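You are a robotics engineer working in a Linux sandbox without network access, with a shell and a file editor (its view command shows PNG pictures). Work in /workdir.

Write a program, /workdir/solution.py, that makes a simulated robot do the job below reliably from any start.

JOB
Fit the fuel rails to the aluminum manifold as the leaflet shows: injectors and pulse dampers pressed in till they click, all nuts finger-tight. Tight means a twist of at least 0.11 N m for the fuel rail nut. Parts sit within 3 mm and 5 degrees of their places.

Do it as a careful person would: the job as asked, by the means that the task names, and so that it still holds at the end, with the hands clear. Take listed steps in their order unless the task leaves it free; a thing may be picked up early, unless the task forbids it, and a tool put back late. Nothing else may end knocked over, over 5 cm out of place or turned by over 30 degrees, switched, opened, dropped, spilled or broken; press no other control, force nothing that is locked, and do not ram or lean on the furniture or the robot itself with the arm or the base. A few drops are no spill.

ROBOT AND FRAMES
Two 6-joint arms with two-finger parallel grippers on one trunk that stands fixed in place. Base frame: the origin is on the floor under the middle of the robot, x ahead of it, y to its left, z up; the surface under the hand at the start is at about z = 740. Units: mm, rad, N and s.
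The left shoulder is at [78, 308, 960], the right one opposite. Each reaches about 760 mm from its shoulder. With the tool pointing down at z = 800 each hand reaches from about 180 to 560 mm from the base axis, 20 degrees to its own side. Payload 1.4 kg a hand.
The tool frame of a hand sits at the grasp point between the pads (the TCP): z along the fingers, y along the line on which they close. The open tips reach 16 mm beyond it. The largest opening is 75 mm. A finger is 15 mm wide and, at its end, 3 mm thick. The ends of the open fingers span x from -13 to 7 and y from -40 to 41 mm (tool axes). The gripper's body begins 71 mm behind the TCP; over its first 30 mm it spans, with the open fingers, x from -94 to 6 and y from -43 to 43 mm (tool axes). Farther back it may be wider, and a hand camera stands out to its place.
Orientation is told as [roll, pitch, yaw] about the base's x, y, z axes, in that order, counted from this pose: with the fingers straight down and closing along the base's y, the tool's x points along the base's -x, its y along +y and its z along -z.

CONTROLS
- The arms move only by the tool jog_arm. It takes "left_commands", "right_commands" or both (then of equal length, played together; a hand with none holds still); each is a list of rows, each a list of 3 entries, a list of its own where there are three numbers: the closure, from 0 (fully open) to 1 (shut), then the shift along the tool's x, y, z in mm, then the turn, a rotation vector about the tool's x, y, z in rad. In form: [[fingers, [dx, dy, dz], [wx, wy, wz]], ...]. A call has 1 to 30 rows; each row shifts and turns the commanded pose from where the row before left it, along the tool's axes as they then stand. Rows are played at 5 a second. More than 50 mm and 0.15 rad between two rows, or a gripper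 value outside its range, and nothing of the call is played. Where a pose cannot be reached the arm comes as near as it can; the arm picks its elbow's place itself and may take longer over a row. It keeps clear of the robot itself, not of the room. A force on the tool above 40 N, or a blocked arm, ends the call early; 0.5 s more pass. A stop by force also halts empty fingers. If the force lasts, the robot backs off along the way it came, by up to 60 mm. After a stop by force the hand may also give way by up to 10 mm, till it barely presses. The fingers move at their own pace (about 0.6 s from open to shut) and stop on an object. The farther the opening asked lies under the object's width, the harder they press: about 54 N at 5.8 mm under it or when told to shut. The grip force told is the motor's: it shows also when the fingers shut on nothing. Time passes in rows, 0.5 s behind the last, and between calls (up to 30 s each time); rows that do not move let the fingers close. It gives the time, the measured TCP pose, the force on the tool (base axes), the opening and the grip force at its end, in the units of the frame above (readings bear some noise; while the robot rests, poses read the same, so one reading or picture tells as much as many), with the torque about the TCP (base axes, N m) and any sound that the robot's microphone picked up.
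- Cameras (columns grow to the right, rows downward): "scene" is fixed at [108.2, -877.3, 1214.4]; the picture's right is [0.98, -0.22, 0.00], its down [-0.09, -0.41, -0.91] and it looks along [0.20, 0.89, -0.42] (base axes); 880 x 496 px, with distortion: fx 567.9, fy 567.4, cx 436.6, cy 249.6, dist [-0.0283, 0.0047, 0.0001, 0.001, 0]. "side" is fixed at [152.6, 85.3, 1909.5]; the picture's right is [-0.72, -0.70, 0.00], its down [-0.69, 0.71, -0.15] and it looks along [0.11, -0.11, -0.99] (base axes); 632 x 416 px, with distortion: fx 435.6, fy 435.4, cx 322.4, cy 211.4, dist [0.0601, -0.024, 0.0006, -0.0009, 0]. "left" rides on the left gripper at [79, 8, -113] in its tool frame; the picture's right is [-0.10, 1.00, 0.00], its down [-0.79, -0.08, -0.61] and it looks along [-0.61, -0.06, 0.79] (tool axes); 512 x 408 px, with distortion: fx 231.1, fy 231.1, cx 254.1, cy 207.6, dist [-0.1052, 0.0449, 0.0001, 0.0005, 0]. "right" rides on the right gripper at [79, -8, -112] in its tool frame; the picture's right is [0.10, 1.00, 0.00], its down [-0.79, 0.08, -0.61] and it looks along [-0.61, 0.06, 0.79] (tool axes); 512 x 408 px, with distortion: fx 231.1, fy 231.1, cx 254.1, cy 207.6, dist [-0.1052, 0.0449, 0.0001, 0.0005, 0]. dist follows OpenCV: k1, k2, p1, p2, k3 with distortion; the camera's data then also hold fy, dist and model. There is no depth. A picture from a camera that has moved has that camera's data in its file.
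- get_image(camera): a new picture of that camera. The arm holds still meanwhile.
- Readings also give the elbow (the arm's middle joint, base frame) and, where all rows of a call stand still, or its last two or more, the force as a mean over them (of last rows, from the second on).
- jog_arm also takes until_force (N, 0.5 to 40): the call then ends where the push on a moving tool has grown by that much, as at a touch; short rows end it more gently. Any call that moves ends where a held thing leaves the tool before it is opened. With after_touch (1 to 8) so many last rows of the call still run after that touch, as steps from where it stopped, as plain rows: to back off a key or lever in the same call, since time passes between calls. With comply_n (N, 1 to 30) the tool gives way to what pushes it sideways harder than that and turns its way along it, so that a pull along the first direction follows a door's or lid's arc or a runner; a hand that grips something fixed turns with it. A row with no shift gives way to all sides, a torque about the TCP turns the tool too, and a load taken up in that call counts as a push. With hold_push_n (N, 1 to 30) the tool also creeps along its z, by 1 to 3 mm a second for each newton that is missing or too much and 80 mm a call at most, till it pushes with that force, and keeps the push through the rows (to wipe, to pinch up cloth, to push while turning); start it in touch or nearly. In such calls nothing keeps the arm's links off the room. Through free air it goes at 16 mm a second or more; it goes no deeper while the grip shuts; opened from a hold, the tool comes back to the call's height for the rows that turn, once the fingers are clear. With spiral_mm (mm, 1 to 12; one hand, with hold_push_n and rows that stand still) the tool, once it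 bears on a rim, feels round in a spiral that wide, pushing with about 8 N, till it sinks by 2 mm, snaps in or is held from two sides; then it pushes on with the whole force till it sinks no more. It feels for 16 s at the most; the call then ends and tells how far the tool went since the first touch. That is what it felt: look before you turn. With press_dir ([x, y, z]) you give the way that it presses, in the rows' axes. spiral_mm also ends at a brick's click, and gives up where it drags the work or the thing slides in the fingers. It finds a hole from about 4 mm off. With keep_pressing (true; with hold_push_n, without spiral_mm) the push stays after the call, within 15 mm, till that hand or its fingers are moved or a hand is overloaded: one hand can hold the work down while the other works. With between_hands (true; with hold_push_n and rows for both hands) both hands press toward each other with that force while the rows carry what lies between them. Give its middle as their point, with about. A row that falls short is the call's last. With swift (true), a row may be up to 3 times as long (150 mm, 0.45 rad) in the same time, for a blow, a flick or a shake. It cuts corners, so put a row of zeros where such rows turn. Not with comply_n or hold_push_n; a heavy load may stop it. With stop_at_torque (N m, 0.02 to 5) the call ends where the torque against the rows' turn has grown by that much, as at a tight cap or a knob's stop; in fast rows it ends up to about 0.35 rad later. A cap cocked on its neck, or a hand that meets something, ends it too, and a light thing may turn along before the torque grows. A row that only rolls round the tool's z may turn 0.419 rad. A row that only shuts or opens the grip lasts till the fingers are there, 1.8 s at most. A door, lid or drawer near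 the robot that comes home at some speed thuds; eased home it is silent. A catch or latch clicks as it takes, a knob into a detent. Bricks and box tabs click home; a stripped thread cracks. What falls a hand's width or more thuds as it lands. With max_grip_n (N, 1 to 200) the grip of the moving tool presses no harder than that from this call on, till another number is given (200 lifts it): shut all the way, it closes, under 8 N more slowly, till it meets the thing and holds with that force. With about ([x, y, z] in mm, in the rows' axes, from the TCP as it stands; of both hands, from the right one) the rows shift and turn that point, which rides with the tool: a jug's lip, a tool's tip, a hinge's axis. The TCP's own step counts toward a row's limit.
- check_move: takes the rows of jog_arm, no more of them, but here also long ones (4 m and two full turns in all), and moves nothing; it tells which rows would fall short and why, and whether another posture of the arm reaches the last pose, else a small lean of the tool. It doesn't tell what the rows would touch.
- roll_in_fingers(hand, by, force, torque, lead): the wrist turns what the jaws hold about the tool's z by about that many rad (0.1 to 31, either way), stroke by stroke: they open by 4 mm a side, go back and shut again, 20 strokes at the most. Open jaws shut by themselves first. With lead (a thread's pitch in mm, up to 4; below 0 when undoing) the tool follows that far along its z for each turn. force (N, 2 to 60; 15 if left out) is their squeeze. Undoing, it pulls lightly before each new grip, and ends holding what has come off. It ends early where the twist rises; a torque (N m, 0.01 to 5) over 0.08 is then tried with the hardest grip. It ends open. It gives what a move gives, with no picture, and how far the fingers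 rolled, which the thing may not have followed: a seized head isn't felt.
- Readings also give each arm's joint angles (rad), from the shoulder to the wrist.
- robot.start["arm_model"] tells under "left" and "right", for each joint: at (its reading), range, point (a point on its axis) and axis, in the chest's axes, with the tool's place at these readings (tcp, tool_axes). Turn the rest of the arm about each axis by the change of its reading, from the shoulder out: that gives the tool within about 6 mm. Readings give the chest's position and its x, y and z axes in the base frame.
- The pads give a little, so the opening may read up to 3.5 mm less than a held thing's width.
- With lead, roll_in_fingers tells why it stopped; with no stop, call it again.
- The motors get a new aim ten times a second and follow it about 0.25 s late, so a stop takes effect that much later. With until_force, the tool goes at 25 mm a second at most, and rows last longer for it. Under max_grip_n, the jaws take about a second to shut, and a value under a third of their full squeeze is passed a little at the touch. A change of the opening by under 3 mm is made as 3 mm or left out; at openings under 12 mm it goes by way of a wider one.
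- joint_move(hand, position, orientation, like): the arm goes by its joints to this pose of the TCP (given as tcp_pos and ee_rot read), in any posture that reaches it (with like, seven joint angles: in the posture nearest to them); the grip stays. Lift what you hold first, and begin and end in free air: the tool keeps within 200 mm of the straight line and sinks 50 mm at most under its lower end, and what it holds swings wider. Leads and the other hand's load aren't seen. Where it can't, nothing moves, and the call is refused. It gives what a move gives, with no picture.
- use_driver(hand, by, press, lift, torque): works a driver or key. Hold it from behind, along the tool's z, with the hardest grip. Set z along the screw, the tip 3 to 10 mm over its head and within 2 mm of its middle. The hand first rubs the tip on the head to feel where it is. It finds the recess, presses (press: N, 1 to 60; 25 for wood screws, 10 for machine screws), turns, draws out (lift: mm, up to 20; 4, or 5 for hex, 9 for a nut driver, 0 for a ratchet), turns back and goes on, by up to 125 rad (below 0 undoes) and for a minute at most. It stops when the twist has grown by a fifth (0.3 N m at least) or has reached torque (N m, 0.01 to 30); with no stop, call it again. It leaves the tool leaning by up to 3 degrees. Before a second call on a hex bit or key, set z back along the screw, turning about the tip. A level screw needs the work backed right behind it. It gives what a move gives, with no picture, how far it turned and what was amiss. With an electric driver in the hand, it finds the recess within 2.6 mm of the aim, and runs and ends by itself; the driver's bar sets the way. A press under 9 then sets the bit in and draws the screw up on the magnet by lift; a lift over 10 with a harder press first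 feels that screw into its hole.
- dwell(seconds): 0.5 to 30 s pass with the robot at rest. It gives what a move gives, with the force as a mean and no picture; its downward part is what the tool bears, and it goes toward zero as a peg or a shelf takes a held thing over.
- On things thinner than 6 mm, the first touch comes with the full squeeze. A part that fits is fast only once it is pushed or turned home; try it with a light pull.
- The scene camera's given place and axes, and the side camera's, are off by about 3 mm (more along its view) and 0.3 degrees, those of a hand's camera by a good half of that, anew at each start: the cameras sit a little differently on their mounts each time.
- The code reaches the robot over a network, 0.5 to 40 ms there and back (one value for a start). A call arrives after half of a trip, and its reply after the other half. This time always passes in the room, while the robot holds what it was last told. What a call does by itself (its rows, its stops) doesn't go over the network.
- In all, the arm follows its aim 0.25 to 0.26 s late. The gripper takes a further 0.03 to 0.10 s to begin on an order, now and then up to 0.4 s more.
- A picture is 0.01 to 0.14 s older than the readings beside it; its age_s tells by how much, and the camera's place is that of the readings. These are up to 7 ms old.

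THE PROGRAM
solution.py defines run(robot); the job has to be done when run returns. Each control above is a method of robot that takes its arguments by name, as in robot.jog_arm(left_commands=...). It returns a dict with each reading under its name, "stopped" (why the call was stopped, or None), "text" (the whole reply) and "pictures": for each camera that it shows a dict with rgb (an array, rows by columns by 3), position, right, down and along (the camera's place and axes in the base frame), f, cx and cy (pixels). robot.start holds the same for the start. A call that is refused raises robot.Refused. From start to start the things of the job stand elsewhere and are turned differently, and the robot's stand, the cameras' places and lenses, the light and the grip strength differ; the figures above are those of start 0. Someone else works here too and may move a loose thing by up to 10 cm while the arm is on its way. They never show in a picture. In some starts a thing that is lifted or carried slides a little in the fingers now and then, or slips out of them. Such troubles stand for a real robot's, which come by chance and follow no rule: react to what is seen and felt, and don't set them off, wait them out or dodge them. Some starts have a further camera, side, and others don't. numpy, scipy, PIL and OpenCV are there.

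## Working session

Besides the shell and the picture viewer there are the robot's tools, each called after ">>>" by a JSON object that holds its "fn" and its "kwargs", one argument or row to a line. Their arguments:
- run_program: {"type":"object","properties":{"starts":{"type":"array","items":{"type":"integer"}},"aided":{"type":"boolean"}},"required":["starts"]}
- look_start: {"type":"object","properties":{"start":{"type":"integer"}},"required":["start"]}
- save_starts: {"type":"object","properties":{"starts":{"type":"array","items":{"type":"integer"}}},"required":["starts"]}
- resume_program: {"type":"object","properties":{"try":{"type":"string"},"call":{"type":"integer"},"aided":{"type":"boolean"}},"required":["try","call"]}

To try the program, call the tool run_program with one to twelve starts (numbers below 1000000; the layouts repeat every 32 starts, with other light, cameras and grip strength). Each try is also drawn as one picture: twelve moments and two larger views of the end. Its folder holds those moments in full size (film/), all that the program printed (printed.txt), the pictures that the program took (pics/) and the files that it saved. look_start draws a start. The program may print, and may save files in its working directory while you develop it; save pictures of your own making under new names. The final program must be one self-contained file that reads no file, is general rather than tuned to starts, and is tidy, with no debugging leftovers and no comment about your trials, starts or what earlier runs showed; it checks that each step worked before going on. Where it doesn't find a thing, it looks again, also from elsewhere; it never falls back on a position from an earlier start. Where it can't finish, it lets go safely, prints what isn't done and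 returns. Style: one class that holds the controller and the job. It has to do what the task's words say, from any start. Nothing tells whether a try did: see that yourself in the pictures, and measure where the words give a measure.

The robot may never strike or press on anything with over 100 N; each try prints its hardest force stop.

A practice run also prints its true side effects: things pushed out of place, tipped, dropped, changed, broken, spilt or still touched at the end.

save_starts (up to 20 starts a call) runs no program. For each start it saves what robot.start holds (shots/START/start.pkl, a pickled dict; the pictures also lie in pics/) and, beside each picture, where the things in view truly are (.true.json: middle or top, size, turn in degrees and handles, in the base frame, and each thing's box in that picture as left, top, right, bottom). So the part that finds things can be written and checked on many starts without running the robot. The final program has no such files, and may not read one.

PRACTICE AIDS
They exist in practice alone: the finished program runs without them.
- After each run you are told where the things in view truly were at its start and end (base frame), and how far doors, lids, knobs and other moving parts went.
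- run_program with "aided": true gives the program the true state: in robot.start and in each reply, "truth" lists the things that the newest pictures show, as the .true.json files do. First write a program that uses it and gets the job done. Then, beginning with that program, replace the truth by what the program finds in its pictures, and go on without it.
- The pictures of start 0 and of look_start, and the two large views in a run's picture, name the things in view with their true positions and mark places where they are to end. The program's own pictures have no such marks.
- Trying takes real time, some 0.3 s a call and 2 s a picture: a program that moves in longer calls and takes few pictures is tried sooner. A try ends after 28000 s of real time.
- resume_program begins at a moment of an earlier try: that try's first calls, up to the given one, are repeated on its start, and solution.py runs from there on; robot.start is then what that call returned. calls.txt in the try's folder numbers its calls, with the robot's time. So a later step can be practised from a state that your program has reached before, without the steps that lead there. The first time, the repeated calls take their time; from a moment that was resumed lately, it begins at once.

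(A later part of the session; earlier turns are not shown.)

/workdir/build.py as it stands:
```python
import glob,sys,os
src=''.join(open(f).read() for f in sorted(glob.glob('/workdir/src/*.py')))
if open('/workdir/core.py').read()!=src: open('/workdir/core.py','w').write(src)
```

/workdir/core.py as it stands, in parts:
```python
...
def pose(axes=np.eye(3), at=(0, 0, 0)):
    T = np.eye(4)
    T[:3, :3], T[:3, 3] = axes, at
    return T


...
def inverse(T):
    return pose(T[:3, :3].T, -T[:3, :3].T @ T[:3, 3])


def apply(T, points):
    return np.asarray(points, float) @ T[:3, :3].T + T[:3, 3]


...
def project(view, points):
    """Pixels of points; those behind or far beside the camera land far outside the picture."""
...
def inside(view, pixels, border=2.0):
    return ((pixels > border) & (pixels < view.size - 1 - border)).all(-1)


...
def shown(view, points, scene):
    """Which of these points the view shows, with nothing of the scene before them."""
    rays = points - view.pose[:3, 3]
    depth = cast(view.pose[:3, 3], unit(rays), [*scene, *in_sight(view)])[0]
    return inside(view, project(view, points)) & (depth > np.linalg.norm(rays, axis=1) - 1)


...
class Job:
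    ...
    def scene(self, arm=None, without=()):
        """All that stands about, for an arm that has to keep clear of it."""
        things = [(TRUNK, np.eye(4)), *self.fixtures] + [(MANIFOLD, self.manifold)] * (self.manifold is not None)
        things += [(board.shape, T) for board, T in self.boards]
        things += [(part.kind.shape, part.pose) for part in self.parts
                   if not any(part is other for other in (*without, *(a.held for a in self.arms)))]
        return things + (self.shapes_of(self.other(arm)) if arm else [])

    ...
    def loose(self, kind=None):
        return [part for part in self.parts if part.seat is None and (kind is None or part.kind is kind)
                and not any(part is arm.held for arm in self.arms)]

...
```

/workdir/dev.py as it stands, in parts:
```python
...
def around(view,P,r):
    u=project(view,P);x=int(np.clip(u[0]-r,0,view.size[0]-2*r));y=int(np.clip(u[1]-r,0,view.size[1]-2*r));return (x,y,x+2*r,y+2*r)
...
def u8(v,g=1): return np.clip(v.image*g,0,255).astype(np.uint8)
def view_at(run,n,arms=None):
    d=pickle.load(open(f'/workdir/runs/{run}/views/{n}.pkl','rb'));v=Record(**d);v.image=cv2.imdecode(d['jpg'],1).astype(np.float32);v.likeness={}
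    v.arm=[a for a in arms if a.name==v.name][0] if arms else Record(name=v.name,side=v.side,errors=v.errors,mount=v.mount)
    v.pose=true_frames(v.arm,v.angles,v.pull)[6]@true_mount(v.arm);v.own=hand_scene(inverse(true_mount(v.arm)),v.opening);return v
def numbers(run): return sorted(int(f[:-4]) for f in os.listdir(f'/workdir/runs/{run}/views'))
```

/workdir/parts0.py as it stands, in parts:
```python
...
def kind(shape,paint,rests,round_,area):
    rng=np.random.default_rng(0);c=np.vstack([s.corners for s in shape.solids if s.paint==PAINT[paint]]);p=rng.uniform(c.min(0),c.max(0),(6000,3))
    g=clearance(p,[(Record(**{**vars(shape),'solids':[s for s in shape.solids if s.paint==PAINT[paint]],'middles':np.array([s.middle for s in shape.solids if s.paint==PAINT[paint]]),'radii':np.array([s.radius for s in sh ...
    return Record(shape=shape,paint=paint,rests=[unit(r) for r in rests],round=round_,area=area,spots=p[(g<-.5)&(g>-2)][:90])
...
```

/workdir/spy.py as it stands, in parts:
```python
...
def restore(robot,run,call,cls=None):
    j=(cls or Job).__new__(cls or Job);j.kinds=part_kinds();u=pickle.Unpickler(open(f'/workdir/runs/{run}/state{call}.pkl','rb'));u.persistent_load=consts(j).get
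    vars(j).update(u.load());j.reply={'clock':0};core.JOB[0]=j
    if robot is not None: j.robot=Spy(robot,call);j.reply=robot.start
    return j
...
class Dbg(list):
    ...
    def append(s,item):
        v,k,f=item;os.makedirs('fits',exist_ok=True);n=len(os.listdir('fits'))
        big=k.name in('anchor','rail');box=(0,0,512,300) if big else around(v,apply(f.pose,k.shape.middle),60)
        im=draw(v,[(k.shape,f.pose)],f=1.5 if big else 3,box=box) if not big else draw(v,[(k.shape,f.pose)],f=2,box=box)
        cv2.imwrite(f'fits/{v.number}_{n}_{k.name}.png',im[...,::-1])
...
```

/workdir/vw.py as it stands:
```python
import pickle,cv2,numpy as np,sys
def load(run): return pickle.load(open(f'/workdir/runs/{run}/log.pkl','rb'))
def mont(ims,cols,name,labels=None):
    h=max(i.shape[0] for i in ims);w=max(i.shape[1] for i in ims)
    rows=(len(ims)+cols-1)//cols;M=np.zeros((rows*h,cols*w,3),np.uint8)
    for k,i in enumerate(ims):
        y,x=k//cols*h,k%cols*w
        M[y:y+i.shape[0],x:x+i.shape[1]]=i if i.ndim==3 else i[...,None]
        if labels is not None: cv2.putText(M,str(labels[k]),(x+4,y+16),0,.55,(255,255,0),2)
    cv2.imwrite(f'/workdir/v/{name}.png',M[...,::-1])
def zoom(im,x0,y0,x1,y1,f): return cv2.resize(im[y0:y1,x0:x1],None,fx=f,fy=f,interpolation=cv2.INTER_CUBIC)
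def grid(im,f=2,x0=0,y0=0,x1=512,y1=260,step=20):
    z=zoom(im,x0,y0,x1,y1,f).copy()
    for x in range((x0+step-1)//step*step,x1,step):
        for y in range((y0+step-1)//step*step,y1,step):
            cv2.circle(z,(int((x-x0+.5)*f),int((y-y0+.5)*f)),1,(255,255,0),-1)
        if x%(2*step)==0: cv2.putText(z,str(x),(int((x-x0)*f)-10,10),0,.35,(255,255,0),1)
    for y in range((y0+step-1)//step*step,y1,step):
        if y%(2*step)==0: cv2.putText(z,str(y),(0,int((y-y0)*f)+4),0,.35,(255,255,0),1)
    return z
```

View /workdir/v/b.png

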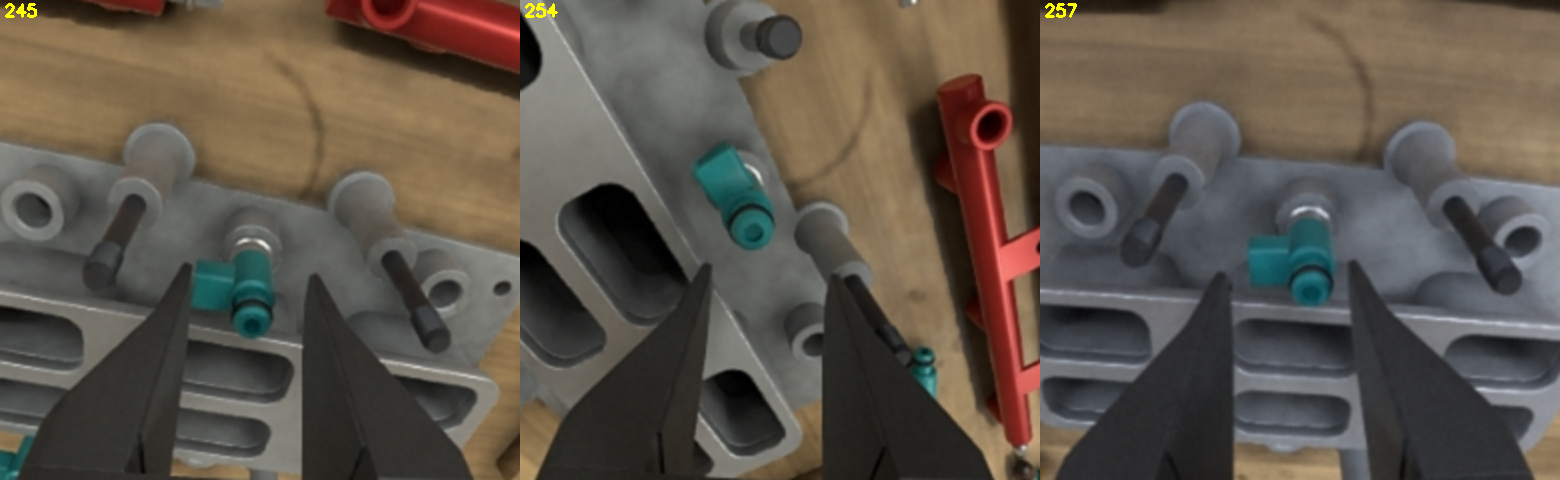

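View /workdir/v/a.png

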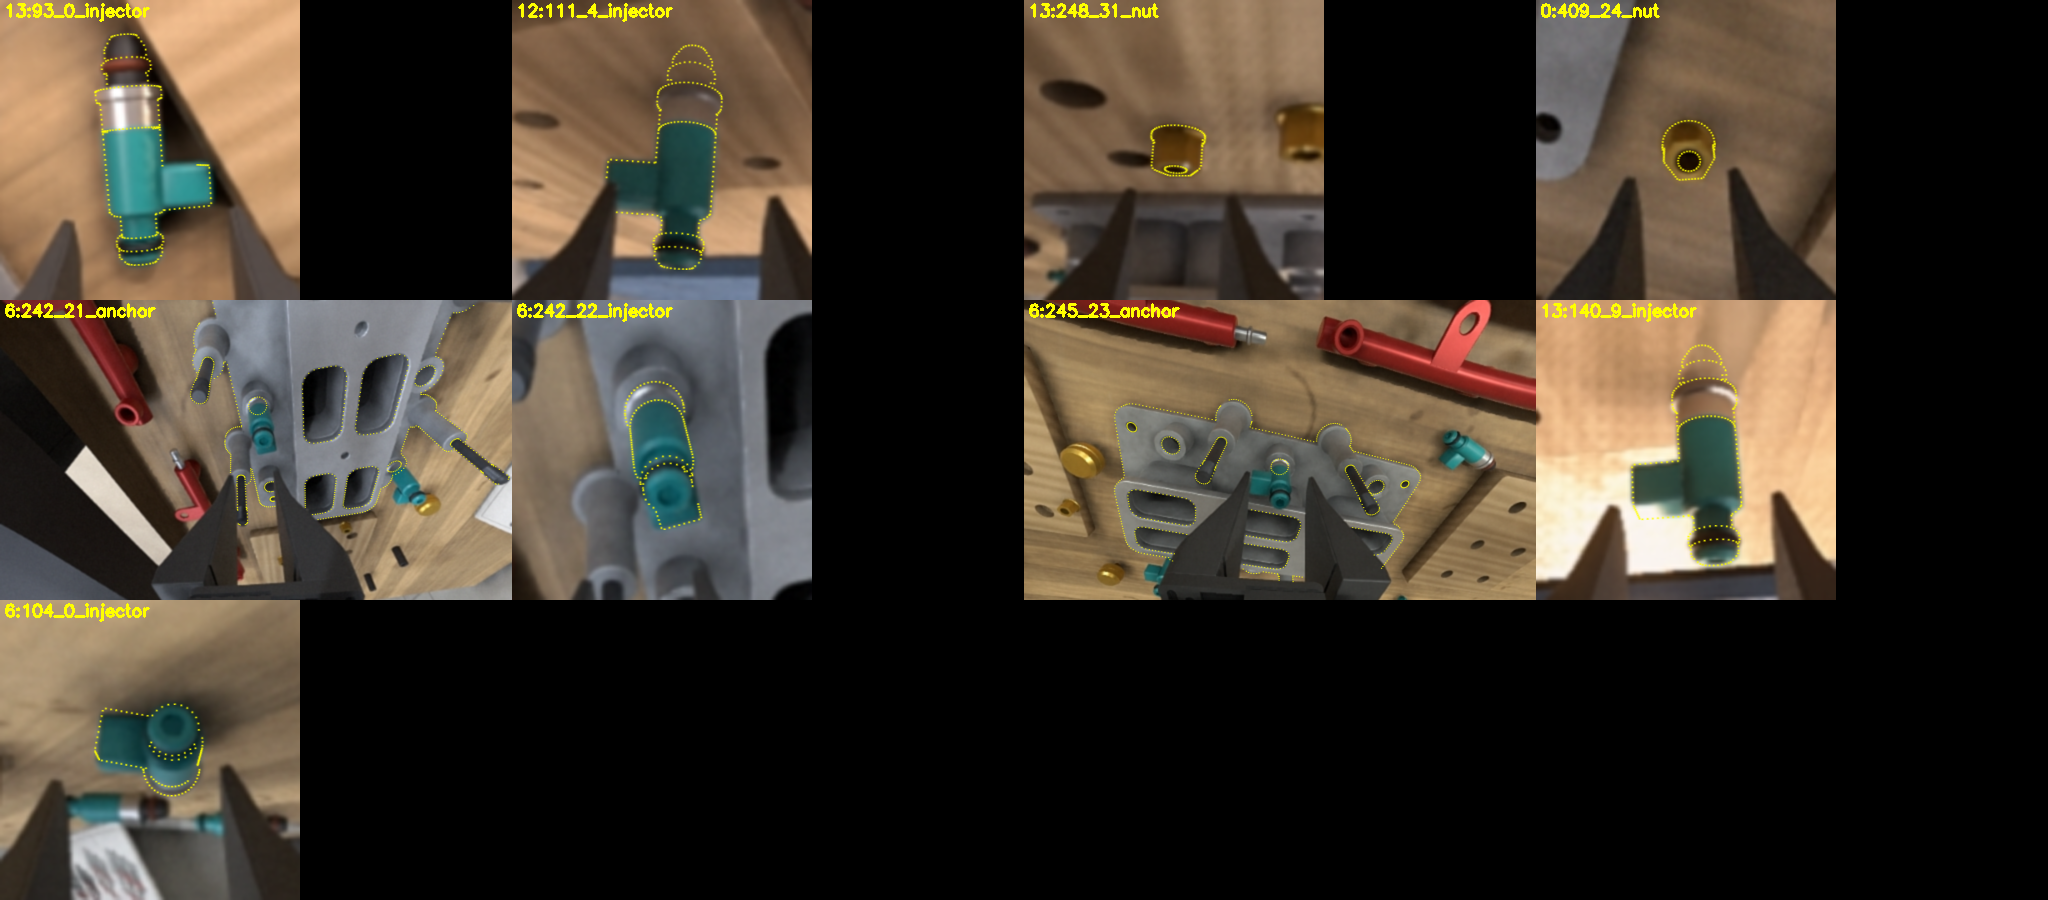

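```bash
cd /workdir && for s in 0 1 2 3 5 6 7 9 10 12 13 27; do echo -n "$s: "; awk '/PARTS/{f=1;next} /CHECKPOINT/{if(f){print $1; exit}} f{c[$1]++} END{for(k in c) printf "%s=%d ",k,c[k]; print ""}' runs/034_start$s/out.txt | tr '\n' ' '; echo; done; awk '/PARTS/{f=1} /CHECKPOINT/{exit} f' runs/034_start6/out.txt;  awk '$2 ~ /^#/ && $1>=745 && $1<=815' runs/034_start6/out.txt | cut -c1-150; grep -E "injector 0|yaw|PRESS" runs/034_start{1,3,6,12,27}/out.txt | cut -d: -f2- | cut -c1-120 | head -60
```

```text
0: 197 spacer=3 nut=4 rail=2 damper=2 injector=6  
1: 194 spacer=4 nut=4 damper=2 rail=2 injector=6  
2: 189 spacer=4 nut=4 damper=2 rail=2 injector=6  
3: 201 spacer=4 nut=4 rail=2 damper=2 injector=6  
5: 185 spacer=4 nut=4 damper=2 rail=2 injector=6  
6: 211 spacer=4 nut=4 rail=2 damper=2 injector=6  
7: 191 spacer=4 nut=4 rail=2 damper=2 injector=6  
9: 236 spacer=4 nut=4 damper=2 rail=2 injector=6  
10: 185 spacer=4 nut=4 rail=2 damper=2 injector=6  
12: 186 spacer=4 nut=4 damper=2 rail=2 injector=6  
13: 195 spacer=4 nut=4 rail=2 damper=2 injector=6  
27: 203 spacer=4 nut=4 rail=2 damper=2 injector=6  
 211 #100 PARTS 
  damper [ 370. -182.  754.] up -1.0 m 0.83 w 0.61 
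  nut [ 428. -210.  761.] up -1.0 m 0.69 w 0.50 
  nut [ 439. -349.  762.] up -1.0 m 0.65 w 0.57 
  spacer [ 548. -338.  759.] up 1.0 m 0.79 w 0.65 
  rail [ 235. -164.  762.] up 1.0 m 0.91 w 0.67 
  nut [ 231. -338.  745.] up -1.0 m 0.63 w 0.49 
  nut [ 329. -279.  761.] up 1.0 m 0.65 w 0.47 
  spacer [ 181. -230.  759.] up 1.0 m 0.71 w 0.56 
  spacer [ 215. -446.  759.] up 1.0 m 0.71 w 0.49 
  damper [ 544. -193.  754.] up 1.0 m 0.89 w 0.80 
  spacer [ 514. -444.  759.] up 1.0 m 0.80 w 0.64 
  injector [291. 172. 749.] up -0.0 m 0.63 w 0.54 
  injector [665. 225. 749.] up -0.0 m 0.67 w 0.56 
  rail [222. 132. 761.] up 1.0 m 0.73 w 0.55 
  injector [506. 407. 749.] up -0.0 m 0.60 w 0.54 
  injector [553. 262. 749.] up -0.0 m 0.61 w 0.48 
  injector [338. 427. 749.] up -0.0 m 0.58 w 0.42 
  injector [217. 328. 749.] up -0.0 m 0.60 w 0.46
 745 #390    pull 1.3190878887414783
 745 #390 TRY 9 120 [1.61 0.75 4.32] [0.71 0.78 0.4 ] [-7.05 -2.47  0.02] True
 748 #392 DONE nut
 774 #401 sweep left 548 113 135
 777 #403 sweep left 413 96 103
 779 #405 sweep left 310 107 116
 782 #407 sweep left 194 48 58
 786 #409 sweep left 136 36 31
 786 #409 MISHAP fetch no part is within reach
 795 #412 gone nut [561.05 -86.4  748.02]
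 795 #412 PLAN nut [4.9  4.85] r@[ 439 -349] t0 l0 w14.2 | r@seat[309  41] t0 l0 w14.2
 803 #414    confirm nut 0.49 0.49 [ 0.5  -0.19  0.12]
 805 #416       settle 1 [ 0.69 -0.39  0.47]
 806 #417    shut 13.3 14.2 [0.79 0.07 0.47]
 807 #419    grasp 7 0.54 41 [-0.41 -0.09  0.25] [ 0.06 -0.82 -0.15]
 807 #419 PLAN 1.5 r@seat[309  41] t0 l1 w13.3
 807 #419 RANGE [495. 180.]
 815 #422    anchor 0.82 434 [-3.18  0.09 -0.13  0.02  0.11 -0.23]
 815 #422    grasp 7 0.39 34 [-0.02  0.14 -0.66] [-0.11  0.28  0.14]
 815 #422 EYE [ 0.4  -0.33  0.85]
 212 #97    confirm injector 0.28 0.33 [-0.37  0.78 -0.03]
 248 #113    confirm injector 0.45 0.46 [ 0.03 -0.14  0.44]
 279 #133    injector 0.52 [-0.14  0.04  2.06 -0.32  0.02  3.05] [-0.01  0.38  0.92]
 279 #133 PRESS l@[467 -47] t0 l40 w28.9
 289 #138    yaw 2.9
 290 #139    yaw -0.2
 290 #139    yaw -0.2
 311 #147    confirm injector 0.47 0.47 [-0.68 -2.2  -0.2 ]
 346 #165    confirm injector 0.52 0.52 [ 1.64 -0.08  0.17]
 372 #182    injector 0.54 [-0.16  0.02  1.78 -0.44  0.4   6.49] [-0.03  0.42  0.91]
 372 #182 PRESS l@[335  43] t0 l0 w28.9
 384 #188    yaw 6.6
 385 #189    yaw 0.3
 385 #189    yaw 0.3
 215 #96    confirm injector 0.51 0.53 [ 1.46  1.86 -0.19]
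 254 #116    confirm injector 0.47 0.48 [ 1.03 -2.13  0.05]
 289 #137    injector 0.59 [ 0.06 -0.02  2.07 -0.14 -0.49  1.87] [-0.01  0.44  0.9 ]
 289 #137 PRESS r@[471 -88] t0 l24 w28.9
 304 #144    yaw 1.8
 305 #145    yaw 0.3
 305 #145    yaw 0.3
 326 #154    confirm injector 0.52 0.53 [-0.44  0.9   0.11]
 368 #174    confirm injector 0.57 0.57 [ 3.29 -0.04  0.19]
 390 #189    injector 0.56 [-0.15 -0.17  1.98 -0.11 -0.2   1.17] [-0.01  0.43  0.9 ]
 390 #189 PRESS r@[339   2] t0 l0 w28.9
 406 #197    yaw 1.4
 407 #198    yaw 0.2
 407 #198    yaw 0.2
 222 #104    confirm injector 0.34 0.35 [-1.5   0.94 -0.96]
 241 #115    confirm injector 0.38 0.42 [-1.81  0.58 -0.41]
 275 #133    confirm injector 0.53 0.54 [ 0.17 -1.63  0.53]
 345 #185    injector 0.58 [ 0.12 -0.17  2.25 -0.25 -0.47  7.02] [0.02 0.4  0.91]
 345 #185 PRESS r@[464 -95] t0 l24 w28.9
 362 #193    yaw 7.2
 364 #194    yaw 0.1
 364 #194    yaw 0.1
 385 #202    confirm injector 0.55 0.55 [-0.47 -0.62 -0.15]
 424 #223    confirm injector 0.59 0.6 [ 1.66 -0.62  0.09]
 451 #242    injector 0.58 [-0.01 -0.19  2.01 -0.13  0.17  6.44] [0.   0.48 0.88]
 451 #242 PRESS r@[333  -4] t0 l0 w28.9
 475 #254    injector 0.63 [-0.13 -0.2   2.59 -0.05  0.23  9.95] [-0.04 -0.33  0.94]
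 475 #254 PRESS l@[333  -4] t0 l0 w28.9
 491 #262    yaw 9.6
 492 #263    yaw 0.3
 492 #263    yaw 0.3
 205 #91    confirm injector 0.42 0.44 [-0.57  0.1   0.16]
 245 #111    confirm injector 0.38 0.39 [-0.78 -1.01 -0.07]
 276 #124    confirm injector 0.62 0.63 [ 1.2  0.7 -0.1]
 313 #142    confirm injector 0.35 0.37 [ 0.16 -3.28 -0.34]
 344 #163    injector 0.49 [-0.09 -0.04  2.13 -0.05 -0.22  6.17] [-0.02  0.3   0.95]
 344 #163 PRESS r@[516 -91] t0 l24 w28.9
 353 #168    yaw 6.1
 355 #169    yaw 0.2
 355 #169    yaw 0.2
 377 #178    confirm injector 0.55 0.55 [ 1.1  -0.62  0.31]
 406 #192    confirm injector 0.43 0.46 [-0.35 -0.2   0.49]
 451 #217    confirm injector 0.5 0.5 [ 2.75 -1.48  0.27]
 476 #235    injector 0.56 [ 0.01  0.1   1.69 -0.26 -0.2   5.46] [0.01 0.46 0.89]
 476 #235 PRESS r@[384  -1] t0 l0 w28.9
 492 #243    yaw 5.8
```

```bash
cd /workdir && cat src/e_finder.py
```

```text
# ---------------------------------------------------------------------------
# Finding: patches of a part's colour give guesses, which the outline then tests
# ---------------------------------------------------------------------------

def wood_tint(view):
    """The log colour of the bench, the measure for all other colours of that camera."""
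    tint = np.log(view.image[::3, ::3] + 10)
    red, yellow = tint[..., 0] - tint[..., 1], tint[..., 1] - tint[..., 2]
    wooden = (red > 0.05) & (red < 0.5) & (yellow > 0.2) & (yellow < 0.7) & (tint[..., 0] > 4.4)
    return np.median(tint[wooden], axis=0) if wooden.sum() > 50 else TINTS[PAINT["wood"]]


def likeness(view, paint):
    """For each pixel, from 0 to 1, how well it matches a paint."""
    if paint not in view.likeness:
        tint = np.log(view.image + 10) - view.wood.astype(np.float32)
        red, yellow, light = tint[..., 0] - tint[..., 1], tint[..., 1] - tint[..., 2], tint.mean(2)
        if paint in ("black", "hole"):
            around = cv2.morphologyEx(light, cv2.MORPH_CLOSE, np.ones((55, 55), np.uint8))
            margin = np.minimum((-0.3 - light) / 0.3, (around - light - 0.3) / 0.3)
            if paint == "black":
                warmth = (view.image[..., 0] + 3) / (view.image[..., 2] + 3) / np.exp(view.wood[0] - view.wood[2])
                margin = np.minimum.reduce([margin - 0.7 * np.clip((warmth - 0.6) / 0.25, 0, 1), (1.12 - warmth) / 0.2,
                                            (red + 0.45) / 0.1])
        else:
            margin = {"teal": (-0.45 - red) / 0.3, "red": (red - 0.42) / 0.25,
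                      "brass": np.minimum((yellow - 0.24 + 0.1 * np.minimum(light + 0.5, 0)) / 0.2, (0.45 - red) / 0.1),
                      "paper": np.minimum((-0.25 - red - yellow) / 0.15, (light + 0.05) / 0.2)}[paint]
        view.likeness[paint] = np.clip(0.5 + margin, 0, 1).astype(np.float32)
    return view.likeness[paint]


def mask_known(view, scene):
    """Marks the pixels that show known things other than wood, or what lies off the bench."""
    columns, rows = np.meshgrid(np.arange(0, view.size[0] + 3, 4.0), np.arange(0, view.size[1] + 3, 4.0))
    eye, spots = view.pose[:3, 3], on_level(view, np.c_[columns.ravel(), rows.ravel()] + 1.5, BENCH + 12)
    known = ~on_bench(spots)
    known[~known] = cast(eye, unit(spots[~known] - eye), [*scene, *in_sight(view)])[1] != PAINT["wood"]
    known = np.kron(known.reshape(rows.shape), np.ones((4, 4))).astype(np.uint8)
    view.known = cv2.dilate(known, np.ones((5, 5), np.uint8))[:view.size[1], :view.size[0]] > 0


def patches(view, kind, reach):
    """The patches that have a kind's colour and size and show nothing known, with their middles and some pixels."""
    mask = ((likeness(view, kind.paint) > 0.5) & ~view.known).astype(np.uint8)
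    count, labels, stats, middles = cv2.connectedComponentsWithStats(cv2.morphologyEx(mask, cv2.MORPH_OPEN, np.ones((3, 3))))
    found = []
    for k in range(1, count):
        spot = on_level(view, middles[k], BENCH + 18)[0]
        distance = np.linalg.norm(spot - view.pose[:3, 3])
        area = stats[k, cv2.CC_STAT_AREA] * (distance / view.focal[0]) ** 2
        if distance < reach and 0.35 * kind.area < area < 9 * kind.area:
            pixels = np.argwhere(labels == k)[:, ::-1]
            found.append(Record(middle=middles[k], spot=spot, area=area, scale=view.focal[0] / distance, box=stats[k, :4],
                                pixels=pixels[np.random.default_rng(0).permutation(len(pixels))[:50]]))
    return found


def touches(view, part, patch):
    """Whether a known part accounts for a good share of a patch."""
    pixels = project(view, apply(part.pose, part.kind.shape.points[::7]))
    return (np.linalg.norm(pixels[:, None] - patch.pixels, axis=2).min(0) < 5 * patch.scale).mean() > 0.3


def bench_cells():
    return np.array([(x, y, BENCH + 24.0) for x in range(175, 770, 25) for y in range(-600, 601, 25)])


def on_bench(points, margin=0.0):
    return (points[..., 0] > 140 + margin) & (points[..., 0] < 860) & (np.abs(points[..., 1]) < 680)


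def resting(kind, rest, level):
    """The pose of a part that rests on a level with this way in its own axes pointing up."""
    T = swing(rest, Z)
    return shift(0, 0, level - apply(T, kind.shape.corners)[:, 2].min()) @ T


def climb(merit, poses, spread, count=80, scales=(1, 0.4, 0.15)):
    """From these poses, random level steps (x, y, heading) towards the highest merit; gives it and its pose."""
    random = np.random.default_rng(0)
    for scale in scales:
        steps = scale * random.normal(0, spread, (count, 3))
        moved = poses[random.integers(len(poses), size=count)]
        moved[:, :3, :3] = spin(2, steps[:, 2])[:, :3, :3] @ moved[:, :3, :3]
        moved[:, :2, 3] += steps[:, :2]
        poses = np.r_[poses, moved]
        marks = merit(poses)
        poses, count = poses[np.argsort(-marks)[:max(5, count // 100)]], min(count, 500)
    return marks.max(), poses[0]


def showing(view, paint, pixels, unknown=0.3):
    return np.where(inside(view, pixels), sample(likeness(view, paint), pixels), unknown)


def paint_shown(view, kind, T, scene):
    """The share of a part that nothing else hides, and how well its paint shows where it should."""
    spots = apply(T, kind.spots)
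    spots = spots[shown(view, spots, scene)]
    bare = cast(view.pose[:3, 3], unit(spots - view.pose[:3, 3]), [(kind.shape, T)])[1] == PAINT[kind.paint]
    bare |= bare.sum() < 6
    return len(spots) / len(kind.spots), showing(view, kind.paint, project(view, spots[None, bare])).mean() if len(spots) else 0.0


def contrast(views, paint, inner, outer):
    """A merit of poses: how much better their inner points show a paint than their outer points."""
    points, weights = np.vstack([inner, outer]), np.r_[np.ones(len(inner)), -np.ones(len(outer))] / len(inner)
    return lambda poses: np.mean([showing(view, paint, project(view, apply_all(poses, points))) @ weights
                                  for view in views], axis=0)


def guesses(view, kind, patch, rests, most=4):
    """These resting poses, turned and shifted so that the part's colour and a patch best cover each other."""
    grain = 1.4 * np.sqrt(kind.area / len(kind.spots)) * patch.scale + 0.5
    evidence = np.where(view.known, np.float32(0.6), likeness(view, kind.paint))
    centre = kind.spots.mean(0)

    def overlap(poses):
        pixels = project(view, apply_all(poses, kind.spots - centre)).astype(np.float32)
        gaps = ((pixels ** 2).sum(2)[..., None] - 2 * pixels @ patch.pixels.T).min(1) + (patch.pixels ** 2).sum(1)
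        return np.where(inside(view, pixels), sample(evidence, pixels), 0.6).mean(1) * (1 / (1 + gaps / grain ** 2)).mean(1)

    found = []
    for T in np.array(rests) @ shift(centre):
        T[:2, 3] = 0
        upright = kind.round and abs(T[2, 2]) > 0.9
        poses = shift(on_level(view, patch.middle, T[2, 3])[0] * [1, 1, 0]) @ SPINS[:1 if upright else None] @ T
        marks = overlap(poses)
        spread = np.sqrt(kind.spots.var(0).sum()) * (0.6 if kind.name == "rail" else 0.2)
        peaks = [k for k in np.argsort(-marks) if marks[k] >= max(marks[k - 1], marks[(k + 1) % len(marks)])]
        found += [climb(overlap, poses[k:k + 1], (spread, spread, 0.15)) for k in peaks[:3]]
    found.sort(key=lambda item: -item[0])
    return [T @ shift(-centre) for mark, T in found[:most] if mark > max(0.3, 0.75 * found[0][0])]


def misfit(view, pixels, scene):
    """How much of the pixels' colours is left over once each paint gets a colour of its own, shaded by its slope."""
    _, paint, _, normal = cast(view.pose[:3, 3], rays_of(view, pixels), [*scene, *in_sight(view)])
    tint = np.log(sample(view.image, pixels[None])[0] + 10) @ np.linalg.cholesky(TINT_METRIC + GREY / 0.2 ** 2)
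    left = 0.0
    for index in np.unique(paint):
        rows = paint == index
        usual = (TINTS[index] - TINTS[PAINT["wood"]] + view.wood) @ np.linalg.cholesky(TINT_METRIC + GREY / 0.2 ** 2)
        A = np.vstack([np.c_[np.ones(rows.sum()), normal[rows] - normal[rows].mean(0)], np.eye(4) * 2])
        b = np.vstack([tint[rows] - usual, np.zeros((4, 3))])
        left += np.log1p(((A @ np.linalg.lstsq(A, b, rcond=None)[0] - b) ** 2).sum(1)).sum()
    return left / len(pixels)


def best_rest(view, patch, tries, scene):
    """Fits each try (a kind and a resting pose) and gives the fit that explains the patch best, or None."""
    fits = []
    for kind, T in tries:
        found = fit([view], kind.shape, T, resting_prior(T), scene, (round(2 + 3 * patch.scale), 4, 3, 2), most=200)
        found.visible, painted = paint_shown(view, kind, found.pose, scene)
        if found.visible > 0.25 and found.count > 8:
            found.kind, found.merit = kind, found.score * painted
            fits.append(found)
    if not fits:
        return None
    corners = np.vstack([patch.pixels, *[project(view, apply(f.pose, f.kind.shape.corners)) for f in fits]])
    low, high = np.maximum(corners.min(0) - 3, 0), np.minimum(corners.max(0) + 3, view.size - 1)
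    step = max(1.0, np.sqrt(np.prod(high - low) / 2500))
    window = np.stack(np.meshgrid(*[np.arange(a, b, step) for a, b in zip(low, high)]), -1).reshape(-1, 2)
    for found in fits:
        found.misfit = misfit(view, window, [(found.kind.shape, found.pose), *scene])
    fits.sort(key=lambda found: found.misfit - 0.6 * found.merit)
    fits[0].rivals = fits[1:]
    return fits[0]


def spot_manifold(view):
    """A rough pose of the manifold: where the picture, seen from above, shows a grey top with six dark ports."""
    xs, ys = np.arange(200, 800, 4.0), np.arange(-400, 400, 4.0)
    grid = np.stack([*np.meshgrid(xs, ys, indexing="ij"), np.full((len(xs), len(ys)), BENCH + PORT_TOP)], -1)
    tint = np.log(sample(view.image, project(view, grid)) + 10)
    light, warmth = tint.mean(2), np.clip(tint[..., 0] - tint[..., 2], 0, 0.4)
    patch, found = np.stack(np.meshgrid(*[np.arange(-34, 35) * 4.0] * 2, indexing="ij"), -1), []
    for yaw in np.radians(np.arange(-48, 49, 6)):
        x, y = np.moveaxis(np.abs(patch @ turn(yaw * Z)[:2, :2]), -1, 0)
        top = (x < 41) & (y < 128)
        ports = (np.abs(x - 20) < 14) & ((y < 27) | (np.abs(y - 90) < 27))

        def mean(image, mask):
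            return cv2.filter2D(image, -1, (mask / mask.sum()).astype(np.float32))

        spread = np.sqrt(np.maximum(mean(light ** 2, top) - mean(light, top) ** 2, 0) + 0.01)
        marks = (mean(light, top & ~ports) - mean(light, ports)) / (2 * spread) - 1.5 * mean(warmth, top)
        i, j = np.unravel_index(marks.argmax(), marks.shape)
        found.append((marks[i, j], shift(xs[i], ys[j], BENCH) @ turn(yaw * Z)))
    return max(found, key=lambda item: item[0])[1]


def find_board(views, board, manifold):
    """The pose of a board, by its dark holes; None where it isn't seen."""
    T = manifold @ shift(*board.usual, 0)
    views = sorted(views, key=lambda view: -well_placed(view.pose, apply(T, board.shape.corners)).sum())[:5]
    ring = SPINS[::6, :3, 0]
    inner, outer = (np.vstack([(x, y, board.height) + share * r * ring for x, y, r in board.holes]) for share in (0.5, 1.6))
    mark, T = climb(contrast(views, "hole", inner, outer), T[None], (35, 35, 0.06), 9000, (1, 0.15, 0.08, 0.04))
    found = fit(views, board.shape, T, stiffness([5, 5, 0.01], [1e-4, 1e-4, 0.05]), reaches=(4, 3, 2))
    log("board", round(mark, 2), round(found.score, 2), (inverse(manifold) @ found.pose)[:3, 3], round(heading(found.pose[:3, 0]), 3))
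    return levelled(found.pose) if mark > 0.15 else None


def resting_prior(T, across=6.0):
    """What is known of a part that rests: its height and tilt well, its place and heading roughly."""
    return stiffness([across, across, 1.2], [0.025, 0.025, 0.3])


def laid(kind, T):
    """The exact resting pose that is nearest to T, with the same middle."""
    up = T[2, :3]
    if kind.round:
        T = T @ spin(2, heading(up) if abs(up[2]) < 0.9 else 0.0)
    rest = kind.rests[np.argmax(kind.rests @ T[2, :3])]
    return swing(T[:3, :3] @ rest, Z, apply(T, kind.shape.middle)) @ T


def levelled(T, height=BENCH):
    return shift(T[0, 3], T[1, 3], height) @ turn(heading(T[:3, 0]) * Z)


def refine_arm(arm, manifold, free=(3.0, 3.0, 0.01)):
    """Estimates an arm's errors from its sightings of the manifold; gives each sighting's miss in mm.

    The manifold's x, y and yaw are estimated along, within the spreads that free gives.
    """
    angles, pulls, seen, roots = (np.array([getattr(s, name) for s in arm.sightings])
                                  for name in ("angles", "pull", "seen", "root"))

    def misses(x):
        cameras = true_frames(arm, angles, pulls, x[:-3])[:, 6] @ true_mount(arm, x[:-3])
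        here = cameras @ seen
        there = nudged(manifold, np.r_[x[-3:-1], 0, 0, 0, x[-1]])
        turns = Rotation.from_matrix(here[:, :3, :3] @ there[:3, :3].T).as_rotvec()
        return np.c_[here[:, :3, 3] - there[:3, 3], turns]

    spread, mean = np.r_[ARM_SPREAD, free], np.r_[arm.expected, 0, 0, 0]
    spread[24:30] = arm.mount_spread
    x = np.r_[arm.errors, 0, 0, 0]
    for tolerance in (100, 10, 4, 4):
        miss = np.einsum("nij,nj->ni", roots, misses(x))
        weight = 1 / np.sqrt(1 + (miss ** 2).sum(1, keepdims=True) / tolerance ** 2)
        J = np.array([((np.einsum("nij,nj->ni", roots, misses(x + 1e-3 * step)) - miss) * weight).ravel() * 1e3
                      for step in np.diag(spread)]).T
        x -= spread * np.linalg.solve(J.T @ J + np.eye(len(x)), J.T @ (miss * weight).ravel() + (x - mean) / spread)
    arm.errors = x[:-3]
    return np.linalg.norm(misses(x) * [1, 1, 1, 150, 150, 150], axis=1)
```

```bash
cd /workdir && cat dev.py | head -60; ls runs/034_start6/views | sort -n | tr '\n' ' '; grep -h -E "^  (nut|damper)" runs/034_start*/out.txt | awk '{print $1, $(NF-4)}' | sort | uniq -c
```

```text
import subprocess,pickle,sys,time,os
exec(open('/workdir/build.py').read())
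from core import *
from vw import *
np.set_printoptions(precision=2,suppress=True,linewidth=170)
def draw(view,items,scene=(),f=2,box=None,col=(255,255,0),raw=None):
    x0,y0,x1,y1=box or (0,0,*view.size)
    im=zoom(np.clip(view.image if raw is None else raw,0,255).astype(np.uint8),x0,y0,x1,y1,f).copy()
    for k,(shape,T) in enumerate(items):
        e=outline(view,shape,T,[*scene,*[it for j,it in enumerate(items) if j!=k]],3000)
        for u in (project(view,apply(T,e.points))-[x0,y0]+.5)*f-.5:
            cv2.circle(im,(int(u[0]*16),int(u[1]*16)),8,col,-1,cv2.LINE_AA,4)
    return im
def around(view,P,r):
    u=project(view,P);x=int(np.clip(u[0]-r,0,view.size[0]-2*r));y=int(np.clip(u[1]-r,0,view.size[1]-2*r));return (x,y,x+2*r,y+2*r)
def motions(B,alt):
    DP=np.zeros((len(alt),len(B.points),3))
    for i,s in enumerate(B.solids):
        m=np.flatnonzero(B.owners==i)
        if not len(m): continue
        a,b=s.edges[:,0],s.edges[:,1];t=np.clip(((B.points[m][:,None]-a)*(b-a)).sum(2)/((b-a)**2).sum(1),0,1)
        j=np.linalg.norm(a+t[...,None]*(b-a)-B.points[m][:,None],axis=2).argmin(1);t=t[np.arange(len(m)),j][:,None]
        for k,S in enumerate(alt):
            c=S[i].corners
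            if c.shape==s.corners.shape and np.allclose(c,s.corners): continue
            d=lambda p:c[np.linalg.norm(p[:,None]-c,axis=2).argmin(1)]-p
            DP[k,m]=np.clip(((1-t)*d(a[j])+t*d(b[j]))/.05,-3,3)
    return DP
def calibrate(make,P,free,groups,iters=5,reaches=(4,3,2,2,2),sig=2.0,verbose=True):
    """groups: list of Record(views,pose,prior,scene); refines shape parameters and each group's pose."""
    P=dict(P);P00=dict(P)
    for g in groups: g.mean=getattr(g,'mean',g.pose)
    for it in range(iters):
        reach=reaches[min(it,len(reaches)-1)];B=make(P);alt=[make({**P,k:P[k]+.05}).solids for k in free];n=len(free)
        DP=motions(B,alt)
        H=np.eye(n)/sig**2;b=-np.array([P[k]-P00[k] for k in free])/sig**2;sc=[]
        for g in groups:
            r=fit(g.views,B,g.pose,g.prior,getattr(g,'scene',()),reaches=(reach,reach),mean=g.mean,most=1200);g.pose=r.pose;g.score=r.score;sc.append(r.score)
            A=np.zeros((6+n,6+n));c=np.zeros(6+n);A[:6,:6]=g.prior;c[:6]=-g.prior@difference(g.pose,g.mean)
            for v in g.views:
                e=outline(v,B,g.pose,getattr(g,'scene',()),1200)
                if len(e.rows)<4: continue
                f=find_edges(v,e,g.pose,reach);J=slopes(v,apply(g.pose,e.points),f.normal,g.pose[:3,3]);own=B.owners[e.rows]
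                Js=np.einsum('nj,knj->nk',J[:,:3]@g.pose[:3,:3],DP[:,e.rows])
                J=np.c_[J,Js];w=e.weights*f.strength/(1+(f.offset/(reach/3))**2)**2
                A+=J.T@(J*w[:,None]);c+=J.T@(w*f.offset)
            K=A[6:,:6]@np.linalg.inv(A[:6,:6]);H+=A[6:,6:]-K@A[:6,6:];b+=c[6:]-K@c[:6]
        d=np.linalg.solve(H,b)*1.3
        for k,x in zip(free,d): P[k]+=x
        if verbose: print('score',round(np.mean(sc),3),'step',round(np.abs(d).max(),2))
    sd=np.sqrt(np.diag(np.linalg.inv(H)))
    print(' '.join(f'{k}={P[k]:.2f}({s:.2f})' for k,s in zip(free,sd)))
    return P
def views_of(run,f='views.pkl'):
    arms,man,V=pickle.load(open(f'/workdir/runs/{run}/{f}','rb'))
    for v in V:
        v.image=v.image.astype(np.float32);v.likeness={};v.arm=[a for a in arms if a.name==v.name][0]
        v.pose=true_frames(v.arm,v.angles,v.pull)[6]@true_mount(v.arm);v.own=hand_scene(inverse(true_mount(v.arm)),getattr(v,'opening',75))
    return arms,man,V
def u8(v,g=1): return np.clip(v.image*g,0,255).astype(np.uint8)
3.pkl 5.pkl 7.pkl 9.pkl 11.pkl 13.pkl 15.pkl 18.pkl 20.pkl 22.pkl 25.pkl 34.pkl 36.pkl 38.pkl 40.pkl 42.pkl 44.pkl 46.pkl 48.pkl 50.pkl 53.pkl 55.pkl 57.pkl 59.pkl 61.pkl 64.pkl 66.pkl 68.pkl 70.pkl 72.pkl 74.pkl 76.pkl 79.pkl 81.pkl 83.pkl 85.pkl 87.pkl 89.pkl 91.pkl 93.pkl 95.pkl 97.pkl 100.pkl 104.pkl 109.pkl 113.pkl 115.pkl 120.pkl 123.pkl 133.pkl 140.pkl 142.pkl 185.pkl 189.pkl 202.pkl 209.pkl 212.pkl 223.pkl 230.pkl 233.pkl 242.pkl 245.pkl 254.pkl 257.pkl 272.pkl 279.pkl 281.pkl 394.pkl 396.pkl 398.pkl 401.pkl 403.pkl 405.pkl 407.pkl 409.pkl 412.pkl 414.pkl 419.pkl 422.pkl       7 damper -1.0
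      2 damper 0.0
     15 damper 1.0
     14 nut -1.0
      6 nut 0.1
     28 nut 1.0
```

```bash
cd /workdir && cat > t10.py <<'E'
from spy import *
r='034_start6'
j=restore(None,r,100)
ims=[];L=[]
nuts=[p for p in j.parts if p.kind.name=='nut']
for p in nuts:
    c=apply(p.pose,p.kind.shape.middle);got=[]
    for n in [n for n in numbers(r) if 53<=n<=100 or n in(394,396,398,412,414)]:
        v=view_at(r,n,j.arms);u=project(v,c);d=np.linalg.norm(v.pose[:3,3]-c)
        if inside(v,u[None])[0] and 20<u[0]<490 and 20<u[1]<260 and d<330 and apply(inverse(v.pose),c)[2]>0: got.append((d,n,v))
    got.sort(key=lambda g:g[0])
    for k in range(6):
        if k<len(got):
            d,n,v=got[k];ims.append(zoom(u8(v),*around(v,c,20),6));L.append(f'{n} d{d:.0f} up{p.pose[2,2]:.0f}')
        else: ims.append(np.zeros((240,240,3),np.uint8));L.append('')
mont(ims,6,'a',L)
E
python3 t10.py
```

```text
(no output)
```

View /workdir/v/a.png

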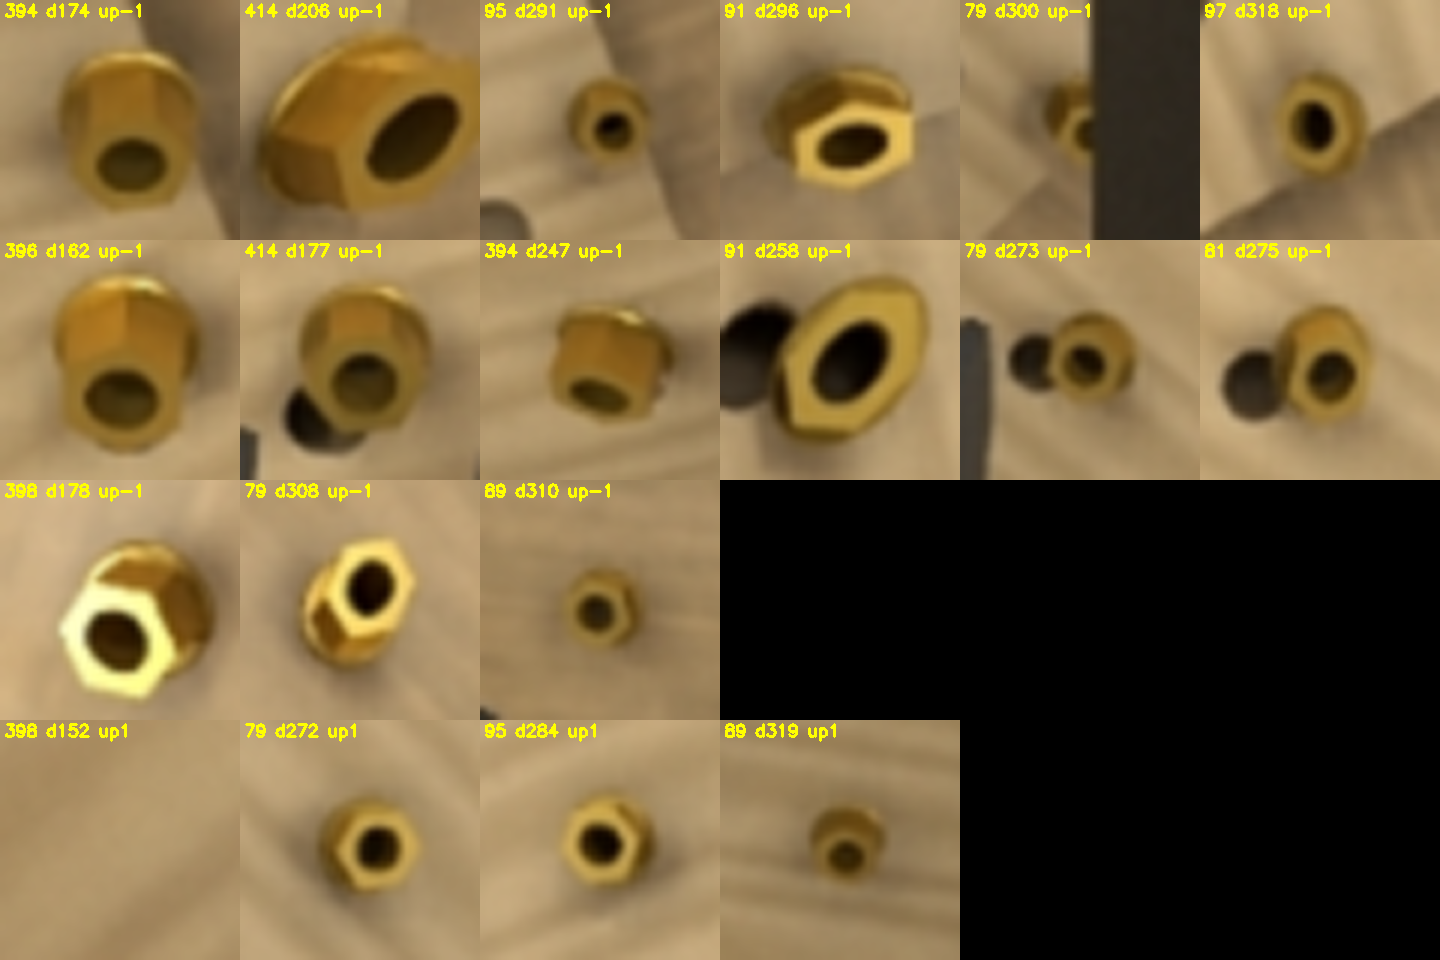

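```bash
cd /workdir && cat > t10.py <<'E'
from spy import *
import glob
name=sys.argv[1];ims=[];L=[]
for s in (0,1,2,3,5,6,7,9,10,12,13,27):
    r=f'034_start{s}';n0=min(int(re.findall(r'state(\d+)',f)[0]) for f in glob.glob(f'runs/{r}/state*.pkl'))
    j=restore(None,r,n0);V=[(n,view_at(r,n,j.arms)) for n in numbers(r) if n<=n0]
    for p in [p for p in j.parts if p.kind.name==name]:
        c=apply(p.pose,p.kind.shape.middle);got=[]
        for n,v in V:
            u=project(v,c);d=np.linalg.norm(v.pose[:3,3]-c);el=(v.pose[2,3]-c[2])/d
            if 40<u[0]<470 and 30<u[1]<240 and d<380 and apply(inverse(v.pose),c)[2]>0 and shown(v,c[None],j.scene(without=j.loose()))[0]: got.append((d*(1+2*abs(el-.7)),n,v))
        got.sort(key=lambda g:g[0])
        for k in range(2):
            d,n,v=got[min(k,len(got)-1)];R=14 if name=='nut' else 28;ims.append(zoom(u8(v),*around(v,c,R),140//(2*R) if name=='nut' else 3));L.append(f'{s}:{n} up{p.pose[2,2]:.0f}')
mont(ims,12 if name=='nut' else 8,'a' if name=='nut' else 'b',L)
E
python3 t10.py nut; python3 t10.py damper
```

```text
(no output)
```

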